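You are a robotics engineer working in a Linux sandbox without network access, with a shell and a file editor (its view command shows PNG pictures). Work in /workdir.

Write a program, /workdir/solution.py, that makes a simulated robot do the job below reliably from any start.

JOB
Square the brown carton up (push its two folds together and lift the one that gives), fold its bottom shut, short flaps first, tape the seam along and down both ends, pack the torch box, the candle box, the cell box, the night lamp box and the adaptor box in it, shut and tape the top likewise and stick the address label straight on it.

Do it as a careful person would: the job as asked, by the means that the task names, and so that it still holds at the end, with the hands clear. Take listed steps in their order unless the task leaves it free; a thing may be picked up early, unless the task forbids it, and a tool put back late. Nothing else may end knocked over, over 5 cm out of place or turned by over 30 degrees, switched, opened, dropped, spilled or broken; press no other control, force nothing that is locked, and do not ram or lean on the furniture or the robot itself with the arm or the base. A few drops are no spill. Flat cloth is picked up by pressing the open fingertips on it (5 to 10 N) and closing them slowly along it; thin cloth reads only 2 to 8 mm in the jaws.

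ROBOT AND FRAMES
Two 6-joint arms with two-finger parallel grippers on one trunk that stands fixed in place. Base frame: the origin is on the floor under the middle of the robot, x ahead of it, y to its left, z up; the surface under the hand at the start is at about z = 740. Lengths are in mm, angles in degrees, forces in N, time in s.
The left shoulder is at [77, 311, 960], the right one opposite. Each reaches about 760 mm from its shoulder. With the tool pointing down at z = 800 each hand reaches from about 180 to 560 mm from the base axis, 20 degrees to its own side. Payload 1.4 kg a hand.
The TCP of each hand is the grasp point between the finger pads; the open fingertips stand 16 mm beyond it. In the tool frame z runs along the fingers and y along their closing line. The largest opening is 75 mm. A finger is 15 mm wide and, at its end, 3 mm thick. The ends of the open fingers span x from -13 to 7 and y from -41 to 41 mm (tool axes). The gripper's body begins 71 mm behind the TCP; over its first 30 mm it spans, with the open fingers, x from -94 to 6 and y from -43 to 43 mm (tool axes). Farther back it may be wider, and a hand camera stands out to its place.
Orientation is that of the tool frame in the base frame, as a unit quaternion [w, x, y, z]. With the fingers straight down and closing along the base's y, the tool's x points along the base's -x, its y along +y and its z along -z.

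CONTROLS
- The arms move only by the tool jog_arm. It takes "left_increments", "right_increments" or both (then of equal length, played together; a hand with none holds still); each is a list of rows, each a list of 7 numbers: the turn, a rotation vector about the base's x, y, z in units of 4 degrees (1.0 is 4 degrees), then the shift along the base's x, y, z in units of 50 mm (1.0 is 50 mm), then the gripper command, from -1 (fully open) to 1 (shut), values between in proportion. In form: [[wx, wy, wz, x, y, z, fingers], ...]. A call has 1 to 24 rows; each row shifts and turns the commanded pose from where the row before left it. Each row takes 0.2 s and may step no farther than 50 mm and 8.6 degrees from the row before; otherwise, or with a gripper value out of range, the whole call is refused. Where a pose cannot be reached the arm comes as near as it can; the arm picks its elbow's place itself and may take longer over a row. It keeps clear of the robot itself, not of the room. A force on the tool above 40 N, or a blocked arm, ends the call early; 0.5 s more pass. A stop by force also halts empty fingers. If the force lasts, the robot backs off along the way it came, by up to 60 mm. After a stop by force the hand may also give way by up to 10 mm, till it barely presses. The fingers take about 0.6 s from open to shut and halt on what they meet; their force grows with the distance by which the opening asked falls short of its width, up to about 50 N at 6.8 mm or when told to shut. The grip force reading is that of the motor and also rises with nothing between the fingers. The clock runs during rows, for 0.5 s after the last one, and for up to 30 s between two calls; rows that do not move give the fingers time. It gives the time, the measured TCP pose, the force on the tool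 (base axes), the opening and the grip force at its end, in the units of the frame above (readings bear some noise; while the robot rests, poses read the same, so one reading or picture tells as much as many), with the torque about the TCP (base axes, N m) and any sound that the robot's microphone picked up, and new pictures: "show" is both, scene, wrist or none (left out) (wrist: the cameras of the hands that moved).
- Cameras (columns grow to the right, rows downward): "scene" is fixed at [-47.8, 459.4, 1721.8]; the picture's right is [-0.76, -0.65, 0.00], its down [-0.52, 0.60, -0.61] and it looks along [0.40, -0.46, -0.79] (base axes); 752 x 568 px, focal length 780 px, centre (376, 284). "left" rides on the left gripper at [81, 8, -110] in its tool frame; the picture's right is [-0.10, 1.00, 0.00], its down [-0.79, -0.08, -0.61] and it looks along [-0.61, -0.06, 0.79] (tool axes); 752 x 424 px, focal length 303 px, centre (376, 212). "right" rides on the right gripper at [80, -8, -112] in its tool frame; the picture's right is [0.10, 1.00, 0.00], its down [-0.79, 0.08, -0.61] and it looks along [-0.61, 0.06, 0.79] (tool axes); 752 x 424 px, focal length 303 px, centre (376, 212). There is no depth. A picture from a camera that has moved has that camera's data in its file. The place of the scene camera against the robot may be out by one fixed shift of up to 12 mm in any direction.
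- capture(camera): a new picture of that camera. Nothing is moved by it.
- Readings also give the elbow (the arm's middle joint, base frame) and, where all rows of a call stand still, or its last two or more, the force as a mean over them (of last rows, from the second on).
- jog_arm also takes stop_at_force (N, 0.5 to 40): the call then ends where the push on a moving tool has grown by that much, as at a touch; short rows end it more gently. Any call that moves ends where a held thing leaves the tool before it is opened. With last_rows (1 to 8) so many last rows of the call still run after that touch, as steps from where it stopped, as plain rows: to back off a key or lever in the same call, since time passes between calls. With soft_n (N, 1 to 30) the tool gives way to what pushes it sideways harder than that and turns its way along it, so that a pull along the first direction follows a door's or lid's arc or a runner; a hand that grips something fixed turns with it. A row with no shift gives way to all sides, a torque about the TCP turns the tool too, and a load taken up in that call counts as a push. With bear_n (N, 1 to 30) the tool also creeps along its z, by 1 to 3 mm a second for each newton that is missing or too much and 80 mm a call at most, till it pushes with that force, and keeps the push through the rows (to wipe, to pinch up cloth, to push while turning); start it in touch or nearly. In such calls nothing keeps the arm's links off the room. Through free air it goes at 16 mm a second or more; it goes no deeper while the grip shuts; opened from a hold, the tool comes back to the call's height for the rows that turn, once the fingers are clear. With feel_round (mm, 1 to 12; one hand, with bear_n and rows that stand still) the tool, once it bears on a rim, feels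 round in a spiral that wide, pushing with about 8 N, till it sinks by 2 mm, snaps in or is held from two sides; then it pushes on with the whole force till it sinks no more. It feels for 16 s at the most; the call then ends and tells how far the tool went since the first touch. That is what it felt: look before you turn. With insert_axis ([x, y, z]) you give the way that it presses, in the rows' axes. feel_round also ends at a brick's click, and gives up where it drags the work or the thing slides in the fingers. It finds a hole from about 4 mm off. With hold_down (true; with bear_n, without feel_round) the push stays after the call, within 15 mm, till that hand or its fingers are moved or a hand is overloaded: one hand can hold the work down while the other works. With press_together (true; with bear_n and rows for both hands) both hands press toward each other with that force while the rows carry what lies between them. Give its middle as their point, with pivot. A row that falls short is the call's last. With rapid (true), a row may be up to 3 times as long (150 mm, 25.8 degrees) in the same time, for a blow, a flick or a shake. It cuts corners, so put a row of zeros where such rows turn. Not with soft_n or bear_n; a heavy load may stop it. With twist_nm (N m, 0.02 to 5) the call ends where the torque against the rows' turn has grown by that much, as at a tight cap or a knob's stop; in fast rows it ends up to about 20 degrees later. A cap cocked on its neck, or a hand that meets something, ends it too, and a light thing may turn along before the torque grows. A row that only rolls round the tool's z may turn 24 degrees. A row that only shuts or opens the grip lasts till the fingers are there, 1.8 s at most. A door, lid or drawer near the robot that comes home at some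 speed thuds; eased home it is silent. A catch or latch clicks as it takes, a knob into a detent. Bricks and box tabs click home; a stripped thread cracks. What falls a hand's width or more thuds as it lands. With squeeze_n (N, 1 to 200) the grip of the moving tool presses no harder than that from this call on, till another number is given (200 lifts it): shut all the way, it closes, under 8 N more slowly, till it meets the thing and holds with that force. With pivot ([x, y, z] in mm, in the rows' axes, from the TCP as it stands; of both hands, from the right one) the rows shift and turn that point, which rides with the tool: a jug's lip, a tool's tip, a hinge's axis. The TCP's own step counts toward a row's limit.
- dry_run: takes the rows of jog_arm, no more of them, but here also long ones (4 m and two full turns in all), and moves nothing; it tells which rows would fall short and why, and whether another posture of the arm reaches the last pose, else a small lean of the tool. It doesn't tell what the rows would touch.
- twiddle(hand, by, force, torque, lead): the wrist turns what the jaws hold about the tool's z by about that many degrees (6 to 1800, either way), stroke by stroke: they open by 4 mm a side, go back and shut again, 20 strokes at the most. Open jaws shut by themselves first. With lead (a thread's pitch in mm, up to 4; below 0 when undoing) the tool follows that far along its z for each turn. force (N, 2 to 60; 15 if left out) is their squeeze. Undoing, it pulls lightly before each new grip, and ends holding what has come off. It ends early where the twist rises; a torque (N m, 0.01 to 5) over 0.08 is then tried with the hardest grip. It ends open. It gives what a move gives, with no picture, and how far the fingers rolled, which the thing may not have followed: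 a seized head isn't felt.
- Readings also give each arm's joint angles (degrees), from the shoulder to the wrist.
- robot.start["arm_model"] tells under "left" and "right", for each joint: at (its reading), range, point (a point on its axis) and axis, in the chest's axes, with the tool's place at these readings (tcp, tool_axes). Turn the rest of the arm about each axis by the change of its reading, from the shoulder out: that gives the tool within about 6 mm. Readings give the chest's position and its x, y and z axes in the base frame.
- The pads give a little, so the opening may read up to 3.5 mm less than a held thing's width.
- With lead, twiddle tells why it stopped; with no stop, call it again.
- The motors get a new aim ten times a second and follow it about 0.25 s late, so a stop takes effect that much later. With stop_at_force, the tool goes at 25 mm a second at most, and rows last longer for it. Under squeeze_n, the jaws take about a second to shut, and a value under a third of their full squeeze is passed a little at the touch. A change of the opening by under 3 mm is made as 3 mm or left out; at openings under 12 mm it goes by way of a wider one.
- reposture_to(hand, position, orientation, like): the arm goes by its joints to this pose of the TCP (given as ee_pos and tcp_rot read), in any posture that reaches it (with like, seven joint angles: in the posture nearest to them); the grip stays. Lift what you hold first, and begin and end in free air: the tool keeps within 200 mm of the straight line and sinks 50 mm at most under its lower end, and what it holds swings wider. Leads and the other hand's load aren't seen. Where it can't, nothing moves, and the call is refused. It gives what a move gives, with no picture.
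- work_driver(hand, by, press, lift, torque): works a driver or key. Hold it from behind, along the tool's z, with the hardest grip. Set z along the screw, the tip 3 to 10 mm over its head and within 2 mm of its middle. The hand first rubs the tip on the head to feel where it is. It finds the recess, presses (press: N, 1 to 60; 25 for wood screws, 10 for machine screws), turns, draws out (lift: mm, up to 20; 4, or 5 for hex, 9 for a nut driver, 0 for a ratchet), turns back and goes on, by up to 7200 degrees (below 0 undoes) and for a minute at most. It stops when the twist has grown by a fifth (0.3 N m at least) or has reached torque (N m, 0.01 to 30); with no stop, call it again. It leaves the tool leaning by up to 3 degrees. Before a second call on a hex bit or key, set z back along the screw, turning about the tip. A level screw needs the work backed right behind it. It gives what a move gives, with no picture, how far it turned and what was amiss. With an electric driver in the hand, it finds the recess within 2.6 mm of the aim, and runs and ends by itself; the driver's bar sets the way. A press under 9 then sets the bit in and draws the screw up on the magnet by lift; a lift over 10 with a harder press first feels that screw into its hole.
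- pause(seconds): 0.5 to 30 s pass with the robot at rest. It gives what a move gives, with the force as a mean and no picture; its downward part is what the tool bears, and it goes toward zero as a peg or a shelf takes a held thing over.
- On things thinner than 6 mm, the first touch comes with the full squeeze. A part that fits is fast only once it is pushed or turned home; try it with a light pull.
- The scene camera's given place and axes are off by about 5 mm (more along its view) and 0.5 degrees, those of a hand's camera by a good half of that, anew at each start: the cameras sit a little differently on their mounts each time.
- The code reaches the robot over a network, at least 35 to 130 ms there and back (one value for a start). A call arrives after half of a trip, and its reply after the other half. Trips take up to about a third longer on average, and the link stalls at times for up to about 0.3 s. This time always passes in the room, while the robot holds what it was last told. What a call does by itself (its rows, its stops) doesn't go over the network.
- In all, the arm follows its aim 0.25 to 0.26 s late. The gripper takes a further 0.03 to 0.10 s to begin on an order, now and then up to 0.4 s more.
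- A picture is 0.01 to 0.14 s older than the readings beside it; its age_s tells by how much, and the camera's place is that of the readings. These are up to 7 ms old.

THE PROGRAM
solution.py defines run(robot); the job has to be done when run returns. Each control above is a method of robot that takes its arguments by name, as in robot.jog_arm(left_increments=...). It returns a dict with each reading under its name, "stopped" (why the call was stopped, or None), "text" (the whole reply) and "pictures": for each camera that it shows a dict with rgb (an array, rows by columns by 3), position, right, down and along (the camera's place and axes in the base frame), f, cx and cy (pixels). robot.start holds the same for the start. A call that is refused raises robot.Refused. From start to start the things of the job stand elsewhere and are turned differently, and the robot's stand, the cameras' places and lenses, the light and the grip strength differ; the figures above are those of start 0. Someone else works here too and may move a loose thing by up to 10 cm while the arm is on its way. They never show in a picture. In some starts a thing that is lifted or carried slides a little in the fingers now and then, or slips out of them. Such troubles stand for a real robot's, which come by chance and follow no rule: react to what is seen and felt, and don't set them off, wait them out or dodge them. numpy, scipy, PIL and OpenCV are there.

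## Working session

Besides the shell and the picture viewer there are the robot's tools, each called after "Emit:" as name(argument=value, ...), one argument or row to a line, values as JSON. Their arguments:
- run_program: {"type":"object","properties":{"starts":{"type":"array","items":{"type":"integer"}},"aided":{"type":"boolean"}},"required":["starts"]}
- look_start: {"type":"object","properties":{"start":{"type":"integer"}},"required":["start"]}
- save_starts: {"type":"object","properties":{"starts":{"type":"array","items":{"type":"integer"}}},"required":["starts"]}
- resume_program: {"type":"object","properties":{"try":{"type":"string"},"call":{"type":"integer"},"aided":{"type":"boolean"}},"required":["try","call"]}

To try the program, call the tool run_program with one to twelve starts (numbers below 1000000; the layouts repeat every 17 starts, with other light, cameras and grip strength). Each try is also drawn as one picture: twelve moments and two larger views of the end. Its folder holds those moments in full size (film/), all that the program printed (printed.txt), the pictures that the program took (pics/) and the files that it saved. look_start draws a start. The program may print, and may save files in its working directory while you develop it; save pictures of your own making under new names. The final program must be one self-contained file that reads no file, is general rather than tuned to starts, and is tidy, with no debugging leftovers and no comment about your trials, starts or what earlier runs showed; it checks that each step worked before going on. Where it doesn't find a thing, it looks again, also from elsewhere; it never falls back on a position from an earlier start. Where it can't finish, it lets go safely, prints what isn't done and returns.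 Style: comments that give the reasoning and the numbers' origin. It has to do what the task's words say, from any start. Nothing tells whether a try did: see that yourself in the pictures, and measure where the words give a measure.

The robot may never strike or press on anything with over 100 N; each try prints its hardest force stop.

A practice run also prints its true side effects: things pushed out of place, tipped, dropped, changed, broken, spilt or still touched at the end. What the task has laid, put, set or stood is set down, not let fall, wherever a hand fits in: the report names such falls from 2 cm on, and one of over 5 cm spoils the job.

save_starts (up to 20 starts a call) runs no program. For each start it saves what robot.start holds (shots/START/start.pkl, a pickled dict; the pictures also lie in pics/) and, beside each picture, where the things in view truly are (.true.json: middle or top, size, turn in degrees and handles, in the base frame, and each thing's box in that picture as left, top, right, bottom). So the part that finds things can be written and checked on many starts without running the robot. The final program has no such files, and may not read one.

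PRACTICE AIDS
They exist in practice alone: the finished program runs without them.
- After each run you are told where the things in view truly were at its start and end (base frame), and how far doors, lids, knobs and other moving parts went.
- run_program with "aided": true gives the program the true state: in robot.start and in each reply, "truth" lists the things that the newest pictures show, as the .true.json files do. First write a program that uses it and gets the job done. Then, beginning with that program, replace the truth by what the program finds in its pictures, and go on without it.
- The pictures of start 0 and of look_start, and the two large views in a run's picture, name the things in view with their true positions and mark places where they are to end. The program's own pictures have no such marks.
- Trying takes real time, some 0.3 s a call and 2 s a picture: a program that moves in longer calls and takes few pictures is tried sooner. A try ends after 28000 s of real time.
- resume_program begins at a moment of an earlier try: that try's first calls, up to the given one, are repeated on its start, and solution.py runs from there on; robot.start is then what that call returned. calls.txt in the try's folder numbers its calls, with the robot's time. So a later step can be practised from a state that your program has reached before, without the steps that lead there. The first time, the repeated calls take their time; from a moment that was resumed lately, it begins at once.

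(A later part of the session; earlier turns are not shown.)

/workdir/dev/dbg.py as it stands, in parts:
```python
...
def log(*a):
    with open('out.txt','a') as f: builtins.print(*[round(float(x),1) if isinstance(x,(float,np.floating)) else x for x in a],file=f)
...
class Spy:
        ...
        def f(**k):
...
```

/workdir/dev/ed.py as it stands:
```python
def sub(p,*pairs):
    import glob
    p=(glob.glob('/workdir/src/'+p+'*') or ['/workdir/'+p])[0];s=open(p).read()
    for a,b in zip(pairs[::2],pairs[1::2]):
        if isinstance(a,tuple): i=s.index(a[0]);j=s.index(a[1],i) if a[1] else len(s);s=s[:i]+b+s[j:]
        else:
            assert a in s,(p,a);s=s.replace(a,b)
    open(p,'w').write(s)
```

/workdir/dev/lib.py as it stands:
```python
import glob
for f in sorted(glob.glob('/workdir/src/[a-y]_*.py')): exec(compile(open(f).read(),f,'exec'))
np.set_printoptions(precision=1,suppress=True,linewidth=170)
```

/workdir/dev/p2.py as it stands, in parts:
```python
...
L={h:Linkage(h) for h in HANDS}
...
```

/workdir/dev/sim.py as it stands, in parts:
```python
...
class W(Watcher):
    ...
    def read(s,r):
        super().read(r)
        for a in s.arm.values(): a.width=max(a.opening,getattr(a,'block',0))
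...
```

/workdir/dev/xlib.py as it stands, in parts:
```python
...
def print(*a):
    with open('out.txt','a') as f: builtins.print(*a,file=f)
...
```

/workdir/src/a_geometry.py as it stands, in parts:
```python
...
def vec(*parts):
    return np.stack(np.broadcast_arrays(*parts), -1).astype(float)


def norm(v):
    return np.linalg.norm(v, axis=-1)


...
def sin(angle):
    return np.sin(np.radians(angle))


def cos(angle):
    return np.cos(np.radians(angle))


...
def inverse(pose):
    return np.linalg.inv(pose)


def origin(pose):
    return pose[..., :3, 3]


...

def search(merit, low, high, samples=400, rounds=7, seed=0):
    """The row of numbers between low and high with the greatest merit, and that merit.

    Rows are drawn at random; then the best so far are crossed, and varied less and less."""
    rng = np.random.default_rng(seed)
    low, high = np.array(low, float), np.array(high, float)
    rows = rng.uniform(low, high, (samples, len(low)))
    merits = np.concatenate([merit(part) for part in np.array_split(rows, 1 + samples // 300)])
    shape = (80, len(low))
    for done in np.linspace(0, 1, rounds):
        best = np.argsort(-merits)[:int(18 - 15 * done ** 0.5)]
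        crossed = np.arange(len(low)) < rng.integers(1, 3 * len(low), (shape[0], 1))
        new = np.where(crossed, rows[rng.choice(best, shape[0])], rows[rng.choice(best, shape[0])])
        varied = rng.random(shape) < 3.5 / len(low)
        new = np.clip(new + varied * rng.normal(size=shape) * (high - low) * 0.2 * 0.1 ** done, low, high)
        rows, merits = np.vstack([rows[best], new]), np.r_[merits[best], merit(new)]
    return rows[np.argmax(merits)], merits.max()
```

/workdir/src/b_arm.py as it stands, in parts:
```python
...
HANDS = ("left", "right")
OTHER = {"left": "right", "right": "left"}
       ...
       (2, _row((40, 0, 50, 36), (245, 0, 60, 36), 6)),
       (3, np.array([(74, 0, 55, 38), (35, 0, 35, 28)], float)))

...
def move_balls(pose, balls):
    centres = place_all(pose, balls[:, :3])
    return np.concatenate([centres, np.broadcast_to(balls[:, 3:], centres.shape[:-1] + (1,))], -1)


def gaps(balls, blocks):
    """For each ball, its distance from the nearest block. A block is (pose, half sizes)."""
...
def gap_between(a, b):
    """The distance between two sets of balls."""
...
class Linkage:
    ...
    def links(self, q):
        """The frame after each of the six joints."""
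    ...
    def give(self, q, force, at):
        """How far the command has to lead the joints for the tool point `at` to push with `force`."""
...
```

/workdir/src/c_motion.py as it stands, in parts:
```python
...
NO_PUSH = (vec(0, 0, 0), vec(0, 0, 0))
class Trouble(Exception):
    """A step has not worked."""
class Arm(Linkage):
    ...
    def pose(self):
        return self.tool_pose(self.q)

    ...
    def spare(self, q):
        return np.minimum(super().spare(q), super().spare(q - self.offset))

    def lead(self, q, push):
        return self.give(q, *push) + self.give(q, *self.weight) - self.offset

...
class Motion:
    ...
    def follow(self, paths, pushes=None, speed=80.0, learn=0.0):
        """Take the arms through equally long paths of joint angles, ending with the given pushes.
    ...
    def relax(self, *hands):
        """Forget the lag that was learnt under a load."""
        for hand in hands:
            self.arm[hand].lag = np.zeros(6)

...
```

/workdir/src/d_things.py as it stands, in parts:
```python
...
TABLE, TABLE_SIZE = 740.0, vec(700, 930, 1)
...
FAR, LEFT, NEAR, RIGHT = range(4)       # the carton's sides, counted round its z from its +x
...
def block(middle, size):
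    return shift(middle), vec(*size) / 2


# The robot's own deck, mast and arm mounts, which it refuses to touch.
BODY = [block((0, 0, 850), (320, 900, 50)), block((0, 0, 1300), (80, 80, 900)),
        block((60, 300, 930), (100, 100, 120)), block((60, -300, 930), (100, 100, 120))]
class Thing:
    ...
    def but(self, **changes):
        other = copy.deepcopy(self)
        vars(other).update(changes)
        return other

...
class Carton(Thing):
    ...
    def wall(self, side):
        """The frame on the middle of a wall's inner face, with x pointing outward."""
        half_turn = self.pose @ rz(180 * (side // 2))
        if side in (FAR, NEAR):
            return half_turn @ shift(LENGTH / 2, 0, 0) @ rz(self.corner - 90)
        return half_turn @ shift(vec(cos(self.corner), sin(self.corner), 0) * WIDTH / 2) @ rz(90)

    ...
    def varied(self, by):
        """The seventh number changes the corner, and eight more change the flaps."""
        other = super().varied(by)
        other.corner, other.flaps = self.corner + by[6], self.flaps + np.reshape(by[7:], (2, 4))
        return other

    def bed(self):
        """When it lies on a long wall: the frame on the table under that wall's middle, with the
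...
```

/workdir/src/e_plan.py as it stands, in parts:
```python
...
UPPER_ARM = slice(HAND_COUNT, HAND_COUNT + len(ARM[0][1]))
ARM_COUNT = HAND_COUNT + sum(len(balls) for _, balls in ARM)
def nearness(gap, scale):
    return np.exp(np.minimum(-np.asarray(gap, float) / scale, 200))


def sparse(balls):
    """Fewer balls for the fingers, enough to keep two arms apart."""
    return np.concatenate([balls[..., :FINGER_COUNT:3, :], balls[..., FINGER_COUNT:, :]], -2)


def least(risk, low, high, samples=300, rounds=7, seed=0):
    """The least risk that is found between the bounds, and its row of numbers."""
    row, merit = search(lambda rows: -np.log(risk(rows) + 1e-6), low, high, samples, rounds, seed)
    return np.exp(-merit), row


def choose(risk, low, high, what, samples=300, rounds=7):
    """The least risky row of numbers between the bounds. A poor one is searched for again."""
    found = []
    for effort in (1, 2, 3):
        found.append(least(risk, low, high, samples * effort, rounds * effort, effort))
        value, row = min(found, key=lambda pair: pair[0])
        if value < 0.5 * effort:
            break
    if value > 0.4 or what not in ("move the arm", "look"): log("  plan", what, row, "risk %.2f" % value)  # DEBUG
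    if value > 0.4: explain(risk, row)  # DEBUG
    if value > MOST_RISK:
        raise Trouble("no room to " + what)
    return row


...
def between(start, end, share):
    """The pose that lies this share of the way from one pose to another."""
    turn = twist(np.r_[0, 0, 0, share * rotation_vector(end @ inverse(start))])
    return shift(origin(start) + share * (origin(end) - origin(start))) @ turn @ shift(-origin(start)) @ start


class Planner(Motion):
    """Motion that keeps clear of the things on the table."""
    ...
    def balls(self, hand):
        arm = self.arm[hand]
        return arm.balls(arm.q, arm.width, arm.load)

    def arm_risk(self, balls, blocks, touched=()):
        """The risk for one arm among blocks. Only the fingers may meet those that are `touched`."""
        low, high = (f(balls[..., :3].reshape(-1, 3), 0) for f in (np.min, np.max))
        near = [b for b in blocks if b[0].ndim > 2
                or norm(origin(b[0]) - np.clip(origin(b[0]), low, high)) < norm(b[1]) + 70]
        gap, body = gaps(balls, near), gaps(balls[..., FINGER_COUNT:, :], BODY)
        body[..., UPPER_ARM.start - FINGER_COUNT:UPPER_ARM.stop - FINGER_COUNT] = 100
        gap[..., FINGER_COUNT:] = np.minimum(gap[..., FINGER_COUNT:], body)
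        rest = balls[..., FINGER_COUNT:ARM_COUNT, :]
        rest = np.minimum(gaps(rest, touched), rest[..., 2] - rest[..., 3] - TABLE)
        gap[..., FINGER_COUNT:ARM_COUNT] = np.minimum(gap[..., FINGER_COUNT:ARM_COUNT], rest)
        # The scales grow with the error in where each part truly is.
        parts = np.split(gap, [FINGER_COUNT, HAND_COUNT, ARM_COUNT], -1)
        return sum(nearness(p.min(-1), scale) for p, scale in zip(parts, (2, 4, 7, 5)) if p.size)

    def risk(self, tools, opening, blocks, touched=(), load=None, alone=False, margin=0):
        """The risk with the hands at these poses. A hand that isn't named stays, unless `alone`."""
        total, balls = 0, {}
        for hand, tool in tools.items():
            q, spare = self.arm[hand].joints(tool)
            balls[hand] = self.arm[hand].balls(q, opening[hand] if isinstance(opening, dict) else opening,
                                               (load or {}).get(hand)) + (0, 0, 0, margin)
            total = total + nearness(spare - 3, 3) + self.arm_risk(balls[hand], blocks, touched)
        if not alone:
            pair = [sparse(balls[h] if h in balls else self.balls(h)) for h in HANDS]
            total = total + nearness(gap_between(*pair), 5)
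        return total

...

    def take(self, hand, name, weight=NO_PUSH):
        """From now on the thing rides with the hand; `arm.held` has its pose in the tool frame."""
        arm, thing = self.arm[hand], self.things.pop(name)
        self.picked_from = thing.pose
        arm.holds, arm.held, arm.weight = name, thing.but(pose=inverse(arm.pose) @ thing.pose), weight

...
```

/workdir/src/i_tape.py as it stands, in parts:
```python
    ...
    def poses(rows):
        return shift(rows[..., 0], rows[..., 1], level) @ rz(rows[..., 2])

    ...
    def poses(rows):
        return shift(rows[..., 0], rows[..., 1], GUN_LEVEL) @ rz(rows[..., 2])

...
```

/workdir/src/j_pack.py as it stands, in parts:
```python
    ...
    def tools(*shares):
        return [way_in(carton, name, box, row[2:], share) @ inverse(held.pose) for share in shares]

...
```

```bash
cd /workdir; export OMP_NUM_THREADS=1 OPENBLAS_NUM_THREADS=1; cat > /tmp/p3.py <<'E'
__name__='x'
exec(open('/workdir/dev/p2.py').read())
np.set_printoptions(precision=1,suppress=True,linewidth=200)
def pre(h,q,op):
    b=L[h].balls(q,op);F=L[h].links(q);return np.delete(b,np.r_[UPPER_ARM.start:UPPER_ARM.stop,ARM_COUNT-2,ARM_COUNT-1],0),F[3],F[4]
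def stack(X): return [np.array(a) for a in zip(*X)]
b0=stack([pre(h,q,op) for op,Q in B for h,q in Q.items()]);pl,pr=[stack([pre(h,Q[h],op) for op,Q in P]) for h in HANDS]
def full(s,x): 
    w=np.array([(x[0],0,x[1],x[2]),(x[3],0,x[4],x[5]),(x[6],0,x[7],x[8])]);return np.concatenate([s[0],move_balls(s[1],w)],1)
def G(x):
    body=[block((0,0,(x[10]+x[11])/2),(2*x[9],900,x[11]-x[10]))]+BODY[1:]
    return gaps(full(b0,x),body).min(-1).astype(float),gap_between(full(pl,x),full(pr,x)).astype(float)
x0=np.array([74,55,38,35,35,28,0,0,25,160,825,875.])
def cost(x):
    a,b=G(x);f=lambda v:np.where(v>0,4*v,-v)**2
    return f(a-2).mean()+f(b+5).mean()+.01*((x-x0)**2).sum()
r=optimize.minimize(cost,x0,method='Powell',options=dict(maxfev=900,xtol=.3))
for x in (x0,r.x): print(x,*[np.percentile(v,[0,10,50,90,97,100]) for v in G(x)],sep='\n')
E
timeout 500 python /tmp/p3.py
```

```text
[ 74.  55.  38.  35.  35.  28.   0.   0.  25. 160. 825. 875.]
[-27.1 -11.4  -0.3  11.9  21.4  31.9]
[-34.  -19.2  -7.6  11.1  15.3  26.6]
[ 80.3  71.4  39.3  32.4  22.2  50.3  -0.   -0.   25.  165.7 796.8 858.4]
[-33.4 -12.9  -4.    4.    8.   13.2]
[-34.6 -21.1 -13.7  -3.7  -0.1   6.1]
```

```bash
cd /workdir
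cat > /tmp/e.py <<'E'
exec(open('/workdir/dev/ed.py').read())
sub('a_','def search(merit, low, high, samples=400, rounds=7, seed=0):','def search(merit, low, high, samples=400, rounds=7, rng=np.random.default_rng(0)):',
'    rng = np.random.default_rng(seed)\n','',
'Rows are drawn at random; then the best so far are crossed, and varied less and less."""','Rows are drawn at random, anew each time; then the best are crossed, and varied less and less."""')
sub('b_','[(74, 0, 55, 38), (35, 0, 35, 28)]','[(76, 0, 58, 38), (33, 0, 28, 36)]')
sub('d_','block((0, 0, 850), (320, 900, 50))','block((0, 0, 832), (330, 900, 66))',
'''np.reshape(by[7:], (2, 4))
        return other''','''np.reshape(by[7:], (2, 4))
        # The wall that it may be lying on stays where it is.
        other.pose = other.but(corner=self.corner).wall(RIGHT) @ inverse(other.wall(RIGHT)) @ other.pose
        return other''')
sub('e_',('def least(','def choose('),'''def least(risk, low, high, samples=300, rounds=7):
    """The least risk that is found between the bounds, and its row of numbers."""
    row, merit = search(lambda rows: -np.log(risk(rows) + 1e-6), low, high, samples, rounds)
    return np.exp(-merit), row


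''','rounds * effort, effort))','rounds * effort))',
('    def risk(self, tools','    def take('),'''    def refusal(self, joints, opening, pushes={}, alone=False):
        """The risk that the robot won't go there. It judges the commands, not the true poses."""
        total, balls = 0, []
        for hand, arm in self.arm.items():
            if hand in joints:
                q = joints[hand] + arm.lead(joints[hand], pushes.get(hand, NO_PUSH))
                balls.append(sparse(np.delete(arm.ideal.balls(q, opening[hand]), UPPER_ARM, -2)))
                total = total + nearness(gaps(balls[-1], BODY).min(-1) - 8, 3) + nearness(arm.ideal.spare(q), 2)
            elif not alone:
                balls.append(sparse(arm.ideal.balls(arm.ideal.joints(arm.command)[0], arm.opening)))
        return total if alone else total + nearness(gap_between(*balls), 4)

    def risk(self, tools, opening, blocks, touched=(), load={}, alone=False, margin=0, pushes={}):
        """The risk with the hands at these poses. A hand that isn't named stays, unless `alone`."""
        opening = opening if isinstance(opening, dict) else dict.fromkeys(tools, opening)
        total, joints, balls = 0, {}, {}
        for hand, tool in tools.items():
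            joints[hand], spare = self.arm[hand].joints(tool)
            balls[hand] = self.arm[hand].balls(joints[hand], opening[hand], load.get(hand)) + (0, 0, 0, margin)
            total = total + nearness(spare - 3, 3) + self.arm_risk(balls[hand], blocks, touched)
        if not alone:
            pair = [sparse(balls[h] if h in balls else self.balls(h)) for h in HANDS]
            total = total + nearness(gap_between(*pair), 5)
        return total + self.refusal(joints, opening, pushes, alone)

    def way_to(self, hand, end):
        """Joint angles that lead to `end`: on a straight line, or bulging round what is between."""
        arm, blocks, other = self.arm[hand], self.blocks(), sparse(self.balls(OTHER[hand]))
        start, opening, load = arm.q, max(arm.width, arm.opening), arm.load
        ends = arm.balls(np.array([start, end]), opening, load)
        count = int(np.clip(norm(ends[1] - ends[0]).max() / 25, 9, 24))
        share = (1 - cos(np.linspace(0, 180, count + 1)))[:, None] / 2

        def way(bulge):
            hump = np.sqrt(sin(180 * share))
            return start + (end - start) * share + hump * (bulge[..., None, :6] + bulge[..., None, 6:] * (2 * share - 1))

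        def room(balls):
            return np.minimum(gaps(balls, near(blocks, balls)), balls[..., 2] - balls[..., 3] - TABLE)

        def risk(bulge):
            q = way(bulge)[..., 1:-1, :]
            balls = arm.balls(q, opening, load)
            # A fast arm strays by 2 cm. Near an end, where it is slow, it only has to gain room.
            wanted = np.min([np.minimum(room(at) - 6 + 0.2 * norm(balls - at), 24) for at in ends], 0)
            risks = (nearness((room(balls) - wanted).min(-1), 2.5) + self.arm_risk(balls, [])
                     + nearness(gap_between(sparse(balls), other) - min(apart - 10, 25), 4)
                     + self.refusal({hand: q}, {hand: opening}))
            return 0.5 * risks.max(-1) + 0.1 * ((bulge / most) ** 2).sum(-1)

        apart, most = gap_between(sparse(ends), other).min(), np.tile(vec(35, 45, 45, 60, 45, 60), 2)
        if risk(0 * most) < 0.15:
            return way(0 * most)[1:]
        # Cubes make the search try small bulges most.
        row = choose(lambda rows: risk(rows**3 * most), -np.ones(12), np.ones(12), "move the arm", 150, 5)
        return way(row**3 * most)[1:]

    def travel(self, hand, goal, speed=240.0, opening=None):
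        """Go to a pose through free air."""
        arm = self.arm[hand]
        arm.opening = arm.opening if opening is None else opening
        for _ in range(3):
            self.relax(hand)
            done = self.follow({hand: self.way_to(hand, arm.joints(goal)[0])}, speed=speed, learn=0.7)
            if done or norm(origin(arm.pose) - origin(goal)) < 20:
                return
        raise Trouble("the arm was stopped on its way")

''',
'''        low, high = (f(balls[..., :3].reshape(-1, 3), 0) for f in (np.min, np.max))
        near = [b for b in blocks if b[0].ndim > 2
                or norm(origin(b[0]) - np.clip(origin(b[0]), low, high)) < norm(b[1]) + 70]
        gap, body = gaps(balls, near), gaps''','''        gap, body = gaps(balls, near(blocks, balls)), gaps''',
'def least(','''def near(blocks, balls):
    """Those of the blocks that any of the balls may come close to."""
    low, high = (f(balls[..., :3].reshape(-1, 3), 0) for f in (np.min, np.max))
    return [(pose, half) for pose, half in blocks
            if pose.ndim > 2 or norm(origin(pose) - np.clip(origin(pose), low, high)) < norm(half) + 70]


def least(''')
sub('c_','''        return self.give(q, *push) + self.give(q, *self.weight) - self.offset''',
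'''        return sum(self.give(q, *load) for load in (push, self.weight) if load is not NO_PUSH) - self.offset''')
E
python /tmp/e.py; cat src/i_tape.py src/j_pack.py src/k_label.py
```

```text
# ---------------------------------------------------------------------------------------------
# Taping. The gun is drawn toward the robot: up the far wall, along the seam, down the near wall.
# A stage of that stroke is the roller's middle (along the seam, above the top) and the gun's pitch.
# ---------------------------------------------------------------------------------------------

TOP = DEPTH / 2 + 2                             # the shut flaps' outer face, from the middle
END = LENGTH / 2 + CARD + ROLLER_RADIUS         # the roller's middle when it touches an end wall
TIP_BACK = 110.0                                # the carton is drawn back by this as it tips over
# The handle is held next to the roll, near the gun's balance point. The arm can make the stroke
# only with its camera over the roll, but can't turn that far to a gun that points away from it.
PLAIN_GRIP = shift(45, 0, -2) @ DOWN
WORK_GRIP = PLAIN_GRIP @ rz(180)
APPROACH = [(END + 25, 70, 85), (END + 25, 0, 85), (END + 12, -47, 85)]
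ROUND_FAR_EDGE = [(END + 2, -12, 85), (END + 2, 12, 80), (104, 18, 75)]
SEAM = [(104, 72), (80, 72), (60, 72), (20, 62), (-25, 55), (-60, 55), (-85, 50), (-103, 45)]
ROUND_NEAR_EDGE = [(-103, 16, 45), (-END - 10, 16, 45), (-END - 12, -22, 45)]
TEAR_OFF = [(-END - 25, -45, 56), (-END - 35, 20, 75), (-END - 35, 60, 75), (-END - 35, 100, 75)]


def gun_pose(top, along, height, pitch):
    return top @ shift(along, 0, height) @ ry(pitch) @ rx(90) @ shift(-ROLLER)


def work_place(bot, shape):
    """Where to stand a carton of this shape, so that it can be folded and taped; and balls that
    fill the room which it needs there."""
    level, shut = origin(grounded(shape, np.eye(4)))[2], shape.folded(range(4), 90)
    fixed, gun = bot.blocks("carton", *BOXES), fill(gun_at(inverse(WORK_GRIP)).blocks(), 45)
    on_flaps = level > TABLE + DEPTH
    room = [block((0, 0, 0), (LENGTH + 20, WIDTH + 20, 40)),
            block((130, 0, 0), (110, WIDTH + 10, 40)) if on_flaps else block((0, 0, 20), (LENGTH + 90, 70, 40))]
    room = move_balls(raised(TABLE + 20 - level), fill(room, 40))

    def poses(rows):
        return shift(rows[..., 0], rows[..., 1], level) @ rz(rows[..., 2])

    def risk(rows):
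        at = poses(rows)
        # Both arms reach all four flaps best in the middle, with the seam running ahead and right.
        total = 0.1 * (((rows - (420, 0, -32)) / (60, 50, 12)) ** 2).sum(-1) + crowding(bot, move_balls(at, room))
        total = total + nearness(bot.table_margin(place_all(at, corners(shape.blocks()))) - 10, 8)
        for stage in APPROACH + [(60, 12, 72), (-60, 12, 55), (-END, -50, 45)] + TEAR_OFF[::3]:
            tool = gun_pose(at @ raised(TOP), *stage) @ WORK_GRIP
            total = total + bot.risk({"right": tool}, HANDLE[1], fixed, shut.but(pose=at).blocks(),
                                     {"right": gun}, alone=True, margin=4)
        return total

    goal = poses(choose(risk, (300, -150, -55), (520, 150, -10), "stand the carton"))
    return goal, move_balls(goal, room)


def cleared_place(bot, shape):
    goal, room = work_place(bot, shape)
    make_room(bot, room)
    return goal


def pick_gun(bot, grip):
    """Take the gun by its handle and lift it. It must have been looked at."""
    right = bot.arm["right"]
    bot.hover("right", "gun", lambda gun: raised(55) @ gun.pose @ grip)
    tool = bot.things["gun"].pose @ grip
    bot.settle({"right": tool})
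    if abs(bot.fingers("right", 0) - HANDLE[1]) > 6:
        raise Trouble("the gun's handle was missed")
    bot.things["gun"].pose = tool @ shift(0, origin(inverse(tool) @ right.pose)[1], 0) @ inverse(grip)
    bot.take("right", "gun", (vec(0, 0, GUN_WEIGHT), place(inverse(grip), GUN_BALANCE)))
    bot.move({"right": raised(45) @ tool}, speed=60, learn=0.7)


def put_gun(bot, pose):
    """Lay the gun down at this pose. The table takes its weight before the fingers open."""
    right = bot.arm["right"]
    tool = pose @ inverse(right.held.pose)
    bot.travel("right", raised(45) @ tool, 150)
    bot.settle({"right": raised(12) @ tool})
    bot.move({"right": tool}, speed=40)
    right.weight = NO_PUSH
    bot.relax("right")
    bot.move({"right": tool}, speed=40)
    bot.release("right")
    bot.things["gun"].pose = levelled(bot.things["gun"].pose, GUN_LEVEL)
    bot.move({"right": raised(65) @ tool}, speed=150)


def parking_place(bot, grips):
    """A place for the held gun, out of the carton's way, where the hand can take each of the grips."""
    blocks, gun = bot.blocks(), fill(gun_at(np.eye(4)).blocks(), 45)
    carton, label = bot.things["carton"], bot.things["feeder"].pose
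    needed = [(carton.pose @ shift(30, 0, 0), vec(170, 110, 150)), (label @ shift(-80, 0, 0), vec(60, 40, 80))]

    def poses(rows):
        return shift(rows[..., 0], rows[..., 1], GUN_LEVEL) @ rz(rows[..., 2])

    def risk(rows):
        at = poses(rows)
        balls = move_balls(at, gun)
        total = nearness(gaps(balls, blocks).min(-1) - 5, 6) + 0.3 * nearness(gaps(balls, needed).min(-1), 30)
        return total + nearness(bot.table_margin(place_all(at, vec([50, 130, 235], 0, 0))), 10) + sum(
            bot.risk({"right": at @ grip}, FULL_OPENING, blocks, alone=True) for grip in grips)

    return poses(choose(risk, (240, -640, -140), (520, -150, 120), "lay the gun down", 900))


def take_gun(bot):
    """Take the gun for work, first turning it on the table if the wrist can't turn to it."""
    gun = bot.look("gun", ["right"])
    if bot.gun_home is None or bot.risk({"right": gun.pose @ WORK_GRIP}, FULL_OPENING, bot.blocks("gun")) > 1.5:
        pick_gun(bot, PLAIN_GRIP)
        if bot.gun_home is None:
            bot.gun_home = bot.picked_from
        put_gun(bot, parking_place(bot, (PLAIN_GRIP, WORK_GRIP)))
    pick_gun(bot, WORK_GRIP)


def return_gun(bot, attempt):
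    gun = bot.look("gun", ["right"])
    if bot.risk({"right": gun.pose @ PLAIN_GRIP}, FULL_OPENING, bot.blocks("gun")) > 1.5:
        pick_gun(bot, WORK_GRIP)
        put_gun(bot, parking_place(bot, (PLAIN_GRIP, WORK_GRIP)))
    pick_gun(bot, PLAIN_GRIP)
    put_gun(bot, bot.gun_home)
    bot.glance("gun", ["right", "scene"])
    if norm(place(bot.things["gun"].pose, ROLL) - place(bot.gun_home, ROLL)) > 20:
        raise Trouble("the gun is not back in its place")


class Stroke:
    """One strip of tape over the carton's upper seam."""

    def __init__(self, bot):
        self.bot, self.arm, self.drag = bot, bot.arm["right"], 2.0
        self.top = levelled(bot.things["carton"].pose) @ raised(TOP)

    def tool(self, *stage):
        return gun_pose(self.top, *stage) @ inverse(self.arm.held.pose)

    def roller(self):
        return place(inverse(self.top) @ self.arm.pose @ self.arm.held.pose, ROLLER)

    def go(self, stages, ahead=0.0, down=0.0, learn=0.0):
        push = rotate(self.top, (ahead, 0, -down)), place(self.arm.held.pose, ROLLER)
        self.bot.move({"right": [self.tool(*stage) for stage in stages]}, {"right": push}, 60, learn)
        log("   ", stages[-1], self.roller().round(), self.bot.heard[-40:])  # DEBUG

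    def roll_seam(self, stages):
        """Roll with 8 N, pulling harder where the unwinding tape holds the gun back."""
        for along, pitch in stages:
            self.go([(along, ROLLER_RADIUS, pitch)], -self.drag, 8)
            self.drag = np.clip(self.drag + 0.12 * (self.roller()[0] - along), -2, 6)

    def plan_hold(self, low, high, opening, stages):
        """How the left hand bears on the top, clear of the gun at these stages.
        A row is its place (along, across), its tilt, its turn, its lean and its roll."""
        bot, walls = self.bot, self.bot.things["carton"].folded(range(4), 90).blocks()

        def touch(row, height=0):
            attitude = self.top @ rx(-row[..., 2]) @ rz(row[..., 3]) @ ry(-row[..., 4]) @ rz(row[..., 5]) @ DOWN
            return touching(attitude, place(self.top, vec(row[..., 0], row[..., 1], height)), DOWNWARD, opening)

        def risk(rows):
            return 0.02 * ((rows[:, 2:5] / 40) ** 2).sum(-1) + sum(
                bot.risk({"left": touch(rows)[0], "right": self.tool(*stage)}, {"left": opening, "right": HANDLE[1]},
                         bot.blocks("carton"), walls, {"right": self.arm.load}) for stage in stages)

        return partial(touch, choose(risk, low, high, "hold the carton"))

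    def run(self):
        bot, left = self.bot, self.bot.arm["left"]
        bot.travel("right", self.tool(*APPROACH[0]), 150)
        bot.check_hold("right", CAMERA_ERRORS)
        self.go(APPROACH[1:2], learn=0.9)
        # The left fingers press one long flap down each. Their 20 N also keep the carton from sliding.
        hold = self.plan_hold((-75, 0, 0, -35, 10, 0), (-40, 0, 0, 35, 50, 0), FULL_OPENING,
                              [APPROACH[2], (60, 12, 72)])
        bot.travel("left", hold(75)[0], opening=FULL_OPENING)
        bot.settle({"left": hold(58)[0]}, 2.5)
        for height, force in ((35, 5), (18, 10), (0, 20)):
            bot.press("left", hold(height), force)
        log("  hold", place(inverse(self.top) @ left.pose, hold(0)[1])); peek(bot)  # DEBUG
        if place(inverse(self.top) @ left.pose, hold(0)[1])[2] > 12:
            raise Trouble("the flaps won't go down")
        bot.things["carton"].flaps[UPPER] = 90
        self.start_tape()
        self.go(ROUND_FAR_EDGE)     # under load the soft wrist would shoot over the edge
        self.roll_seam(SEAM[:3])
        peek(bot)  # DEBUG
        # Now the roller holds the flaps, and the left hand moves aside to let it pass.
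        bot.move({"left": hold(30)[0]}, speed=150)
        hold = self.plan_hold((-20, 55, 0, 0, 0, -90), (80, 55, 55, 0, 45, 90), 0,
                              [(60, 12, 72), (-40, 12, 55), (-END, -45, 45)])
        bot.travel("left", hold(25)[0], opening=0)
        for force in (0, 20):
            bot.press("left", hold(0), force)
        peek(bot)  # DEBUG
        self.roll_seam(SEAM[3:])
        peek(bot)  # DEBUG
        self.go(ROUND_NEAR_EDGE, learn=1)
        for height in (-20, -35, -50):
            self.go([(-END, height, 45)], 4)
        peek(bot)  # DEBUG
        self.tear_off()
        bot.move({"left": hold(40)[0]}, speed=150)

    def start_tape(self):
        """Roll up the far wall. The tape is heard to unwind only if its end has stuck."""
        for force in (4, 5, 6.5):
            self.go(APPROACH[2:], learn=1)
            self.bot.heard = ""
            for height in (-47, -29, -12):
                self.go([(END, height, 85)], -force)
            if "rip" in self.bot.heard:
                return
            self.go([(END + 12, -12, 85)])
        raise Trouble("the tape does not stick")

    def tear_off(self):
        self.bot.heard = ""
        for stage in TEAR_OFF:
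            self.go([stage])
        if "snap" not in self.bot.heard:
            self.go([(-END - 50, 130, 85)])


def tape_seam(bot, attempt):
    take_gun(bot)
    bot.look("carton", ["left"], carton_freedom(3, 10))
    Stroke(bot).run()
    bot.rest("left")
    put_gun(bot, parking_place(bot, (PLAIN_GRIP, WORK_GRIP)))


# ---------------------------------------------------------------------------------------------
# Packing. The boxes go in two lanes toward the far end, which leaves the near flap room to be
# creased. A slot is a box's place along and across the carton and the height of what it lies on.
# ---------------------------------------------------------------------------------------------

SLOTS = dict(zip(BOXES, ((38, -35, 0), (37, 32, 0), (-4, 31, 30), (10, -31, 38), (70, 31, 30))))
FLOOR = 8.5 - DEPTH / 2 - 1.5   # two layers of flaps, from the carton's middle
GENTLY = 10.0                   # newtons; enough for a box, and too little to dent it


def size_of(box):
    return 2 * box.parts[0][1]


def box_grip(box, along, lean, tilt=0, askew=0):
    """The hand on a box, in the box's frame. The fingertips go 20 mm down its sides at most."""
    height = size_of(box)[2]
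    level = np.maximum(height - 20, 7 + span(box) / 2 * np.abs(sin(tilt)))
    return shift(along, 0, level - height / 2) @ rz(askew) @ rx(tilt) @ ry(-lean) @ DOWN @ raised(-TIP)


def span(box):
    """How wide the hand opens for a box."""
    return min(size_of(box)[1] + 22, FULL_OPENING)


def faced(box, hand, turn=0):
    """The same box, described with its x turned by 0 or 90 degrees and pointing away from the arm."""
    pose = box.pose @ rz(turn)
    turn += 180 * (pose[:2, 0] @ (origin(pose) - ARM_BASE[hand])[:2] < 0)
    return box.reframed(rz(turn))


def pick_box(bot, hand, name, grip):
    arm = bot.arm[hand]
    bot.hover(hand, name, lambda box: raised(15) @ box.pose @ grip @ raised(-35), span(bot.things[name]))
    box = bot.things[name]
    tool = box.pose @ grip
    bot.settle({hand: tool})
    width = bot.fingers(hand, 0, GENTLY, rows=7)
    log("  width", width)  # DEBUG
    if abs(width - size_of(box)[1]) > 6:
        raise Trouble("the %s was missed" % name)
    box.pose = tool @ shift(0, origin(inverse(tool) @ arm.pose)[1], 0) @ inverse(grip)
    bot.take(hand, name)
    bot.move({hand: raised(15) @ tool @ raised(-30)}, learn=0.7)


def put_box(bot, hand, pose, opening):
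    tool = pose @ inverse(bot.arm[hand].held.pose)
    bot.settle({hand: raised(8) @ tool}, 2)
    bot.move({hand: raised(-2) @ tool}, speed=30)
    bot.release(hand, opening)


def move_box(bot, name, room):
    """Move a box to where the left hand can take it squarely, away from the balls of `room`."""
    others, lying = bot.blocks(name), bot.things[name]

    def spots(rows):
        return shift(rows[..., 4], rows[..., 5], origin(lying.pose)[2]) @ rz(rows[..., 6])

    def risk(hand, turn, rows):
        box = faced(lying, hand, turn)
        grip, spot = box_grip(box, *rows.T[:4]), spots(rows) @ rz(turn)
        balls = move_balls(spot, fill(box.parts, 30))
        total = nearness(gaps(balls, others).min(-1), 10) + nearness(bot.table_margin(balls[..., :3]), 8)
        total = total + nearness(gap_between(balls, room), 8) + 0.2 * nearness(rows[:, 5], 150)
        total = total + 0.1 * (((rows[:, :4] / (30, 100, 10, 10)) ** 2).sum(-1) + abs(turn) / 45)
        for tool in (box.pose @ grip, raised(15) @ box.pose @ grip @ raised(-35), spot @ grip, raised(45) @ spot @ grip):
            total = total + 0.7 * bot.risk({hand: tool}, span(box), others, alone=True)
        return total + bot.risk({"left": spots(rows) @ box_grip(box, 0, 20)}, span(lying), others, alone=True, margin=6)

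    tilt = size_of(lying)[2] / 2    # degrees; tilted further, the upper finger would miss the box
    bounds = (-10, 0, -tilt, -12, 230, -100, -100), (10, 60, tilt, 12, 520, 480, 60)
    options = [(hand, turn) for hand in HANDS for turn in (0, 90, -90)
               if size_of(faced(lying, hand, turn))[1] < FULL_OPENING - 6]
    hand, turn = min(options, key=lambda option: least(partial(risk, *option), *bounds, 400, 6)[0])
    row = choose(partial(risk, hand, turn), *bounds, "reach the " + name, 600, 12)
    log("  by", hand, turn)  # DEBUG
    box = bot.things[name] = faced(lying, hand, turn)
    grip, spot = box_grip(box, *row[:4]), spots(row) @ rz(turn)
    bot.rest(OTHER[hand])
    pick_box(bot, hand, name, grip)
    bot.travel(hand, raised(45) @ spot @ grip, 180)
    put_box(bot, hand, spot, span(box))
    bot.move({hand: raised(45) @ spot @ grip}, speed=150)
    bot.things[name] = box.but(pose=spot).reframed(rz(-turn))
    bot.rest("right")


def way_in(carton, name, box, row, share):
    """The box on its way into its slot (share 0) from above the flaps (1). The row gives its tilt
    toward the middle, and how far ahead and how pitched it starts."""
    along, across, level = SLOTS[name]
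    middle = vec(along + row[..., 1] * share**2, across * (1 - share / 2),
                 FLOOR + level + size_of(box)[2] / 2 + (195 - level) * share)
    return levelled(carton.pose) @ shift(middle) @ rx(row[..., 0] * np.sign(across)) @ ry(-row[..., 2] * share**2)


def pack_box(name, bot, attempt):
    bot.rest("right")
    carton = bot.things["carton"]

    def risk(rows):
        grip, others = box_grip(box, *rows.T[:2]), bot.blocks(name)
        total = 0.05 * ((rows[:, 0] - 5) / 15) ** 2 + 0.03 * (rows[:, 2] / 8) ** 2
        total = total + bot.risk({"left": box.pose @ grip}, span(box), others)
        steps = []
        for share in (0, 0.25, 0.5, 0.75, 1):
            at = way_in(carton, name, box, rows[:, 2:], share)
            steps.append(bot.risk({"left": at @ grip}, opening, others) + (share > 0) * nearness(
                gaps(move_balls(at, fill(box.parts, 30)), carton.blocks()).min(-1), 3))
        return total + np.max(steps, 0)

    bounds = (-12, -10, 0, -40, -10), (22, 40, 12, 40, 30)
    box = bot.things[name] = faced(bot.look(name, ["left"]), "left")
    opening = size_of(box)[1] + 8
    if least(risk, *bounds)[0] > 0.7:
        move_box(bot, name, fill(carton.blocks(), 110))
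        box = bot.things[name]
    row = choose(risk, *bounds, "pack the " + name)
    pick_box(bot, "left", name, box_grip(box, *row[:2]))
    held = bot.arm["left"].held

    def tools(*shares):
        return [way_in(carton, name, box, row[2:], share) @ inverse(held.pose) for share in shares]

    bot.travel("left", tools(1)[0], 180)
    bot.check_hold("left", ["left"])
    bot.glance("carton", ["right", "scene"], carton_freedom(1, 3, 0))
    carton = bot.things["carton"]
    bot.move({"left": tools(1, 0.75, 0.5, 0.25)}, speed=100, learn=0.8)
    put_box(bot, "left", way_in(carton, name, box, row[2:], 0), opening)
    del bot.things[name]
    bot.move({"left": tools(0.25, 0.5, 0.75, 0.95)}, speed=150)


# ---------------------------------------------------------------------------------------------
# The label. It is pinched by the end that sticks out of the feeder and laid along the seam, its
# drooping far end first. The left hand dabs that end down before the right one lets go.
# ---------------------------------------------------------------------------------------------


def label_grip(row):
    """The hand on the label, 22 mm in from its end. A row is its turn, its pitch and its side."""
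    return (shift(22 - LABEL[0] / 2, 0, 0) @ rz(row[..., 0]) @ ry(90 + row[..., 1])
            @ rz(90 + 180 * np.round(row[..., 2])) @ raised(-TIP))


def stick_label(bot, attempt):
    carton = bot.look("carton", HANDS, carton_freedom(3, 2))
    feeder = bot.look("feeder", ["right"])
    top, others = levelled(carton.pose) @ raised(TOP), bot.blocks("feeder")

    def risk(rows):
        total = 0.01 * (rows[:, 0] / 30) ** 2 + 0.03 * ((rows[:, 1] - 15) / 10) ** 2
        for at in (feeder.pose, feeder.pose @ shift(-40, 0, 0), top @ raised(20), top @ shift(-50, 0, 20)):
            total = total + bot.risk({"right": at @ label_grip(rows)}, 20, others + feeder.blocks()[1:], alone=True)
        return total

    grip = label_grip(choose(risk, (-60, 0, 0), (60, 35, 1), "take the label"))
    bot.rest("left")
    bot.hover("right", "feeder", lambda thing: thing.pose @ shift(-45, 0, 0) @ grip, 30)
    tool = bot.things["feeder"].pose @ grip
    bot.settle({"right": bot.things["feeder"].pose @ shift(-28, 0, 0) @ grip})
    bot.settle({"right": tool})
    width = bot.fingers("right", 0)
    log("  width", width)  # DEBUG
    if width < 0.15:
        raise Trouble("the label was missed")
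    bot.move({"right": raised(25) @ tool}, speed=40)
    bot.move({"right": raised(130) @ tool})
    bot.travel("right", top @ shift(15, 0, 95) @ grip, 150)
    bot.settle({"right": top @ shift(15, 0, 75) @ grip})
    bot.move({"right": [top @ shift(*step) @ grip for step in ((8, 0, 50), (0, 0, 30), (-4, 0, 20))]}, speed=40)

    def dab(row, along, height=0):
        return touching(top @ rx(-row[..., 0]) @ ry(-row[..., 1]) @ rz(row[..., 2]) @ DOWN,
                        place(top, (along, 0, height)), DOWNWARD)

    def dab_risk(rows):
        return 0.02 * ((rows[:, :2] / 30) ** 2).sum(-1) + sum(
            bot.risk({"left": dab(rows, along)[0]}, 0, bot.blocks("carton"), carton.blocks()) for along in (0, 45))

    row = choose(dab_risk, (0, -30, -150), (50, 45, 150), "press the label on")
    bot.travel("left", dab(row, 25, 35)[0], opening=0)
    for force in (0, 6):
        bot.press("left", dab(row, 25), force)
    bot.fingers("right", 16)
    bot.move({"right": top @ shift(-50, 0, 20) @ grip}, speed=30)
    bot.move({"right": top @ shift(-60, -60, 90) @ grip}, speed=150)
    for last, along in ((25, 0), (0, -25), (-25, -47), (-47, 47)):
        bot.move({"left": [dab(row, last, 18)[0], dab(row, along, 18)[0], dab(row, along)[0]]})
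        bot.press("left", dab(row, along), 6)
    bot.move({"left": dab(row, along, 50)[0]}, speed=150)
```

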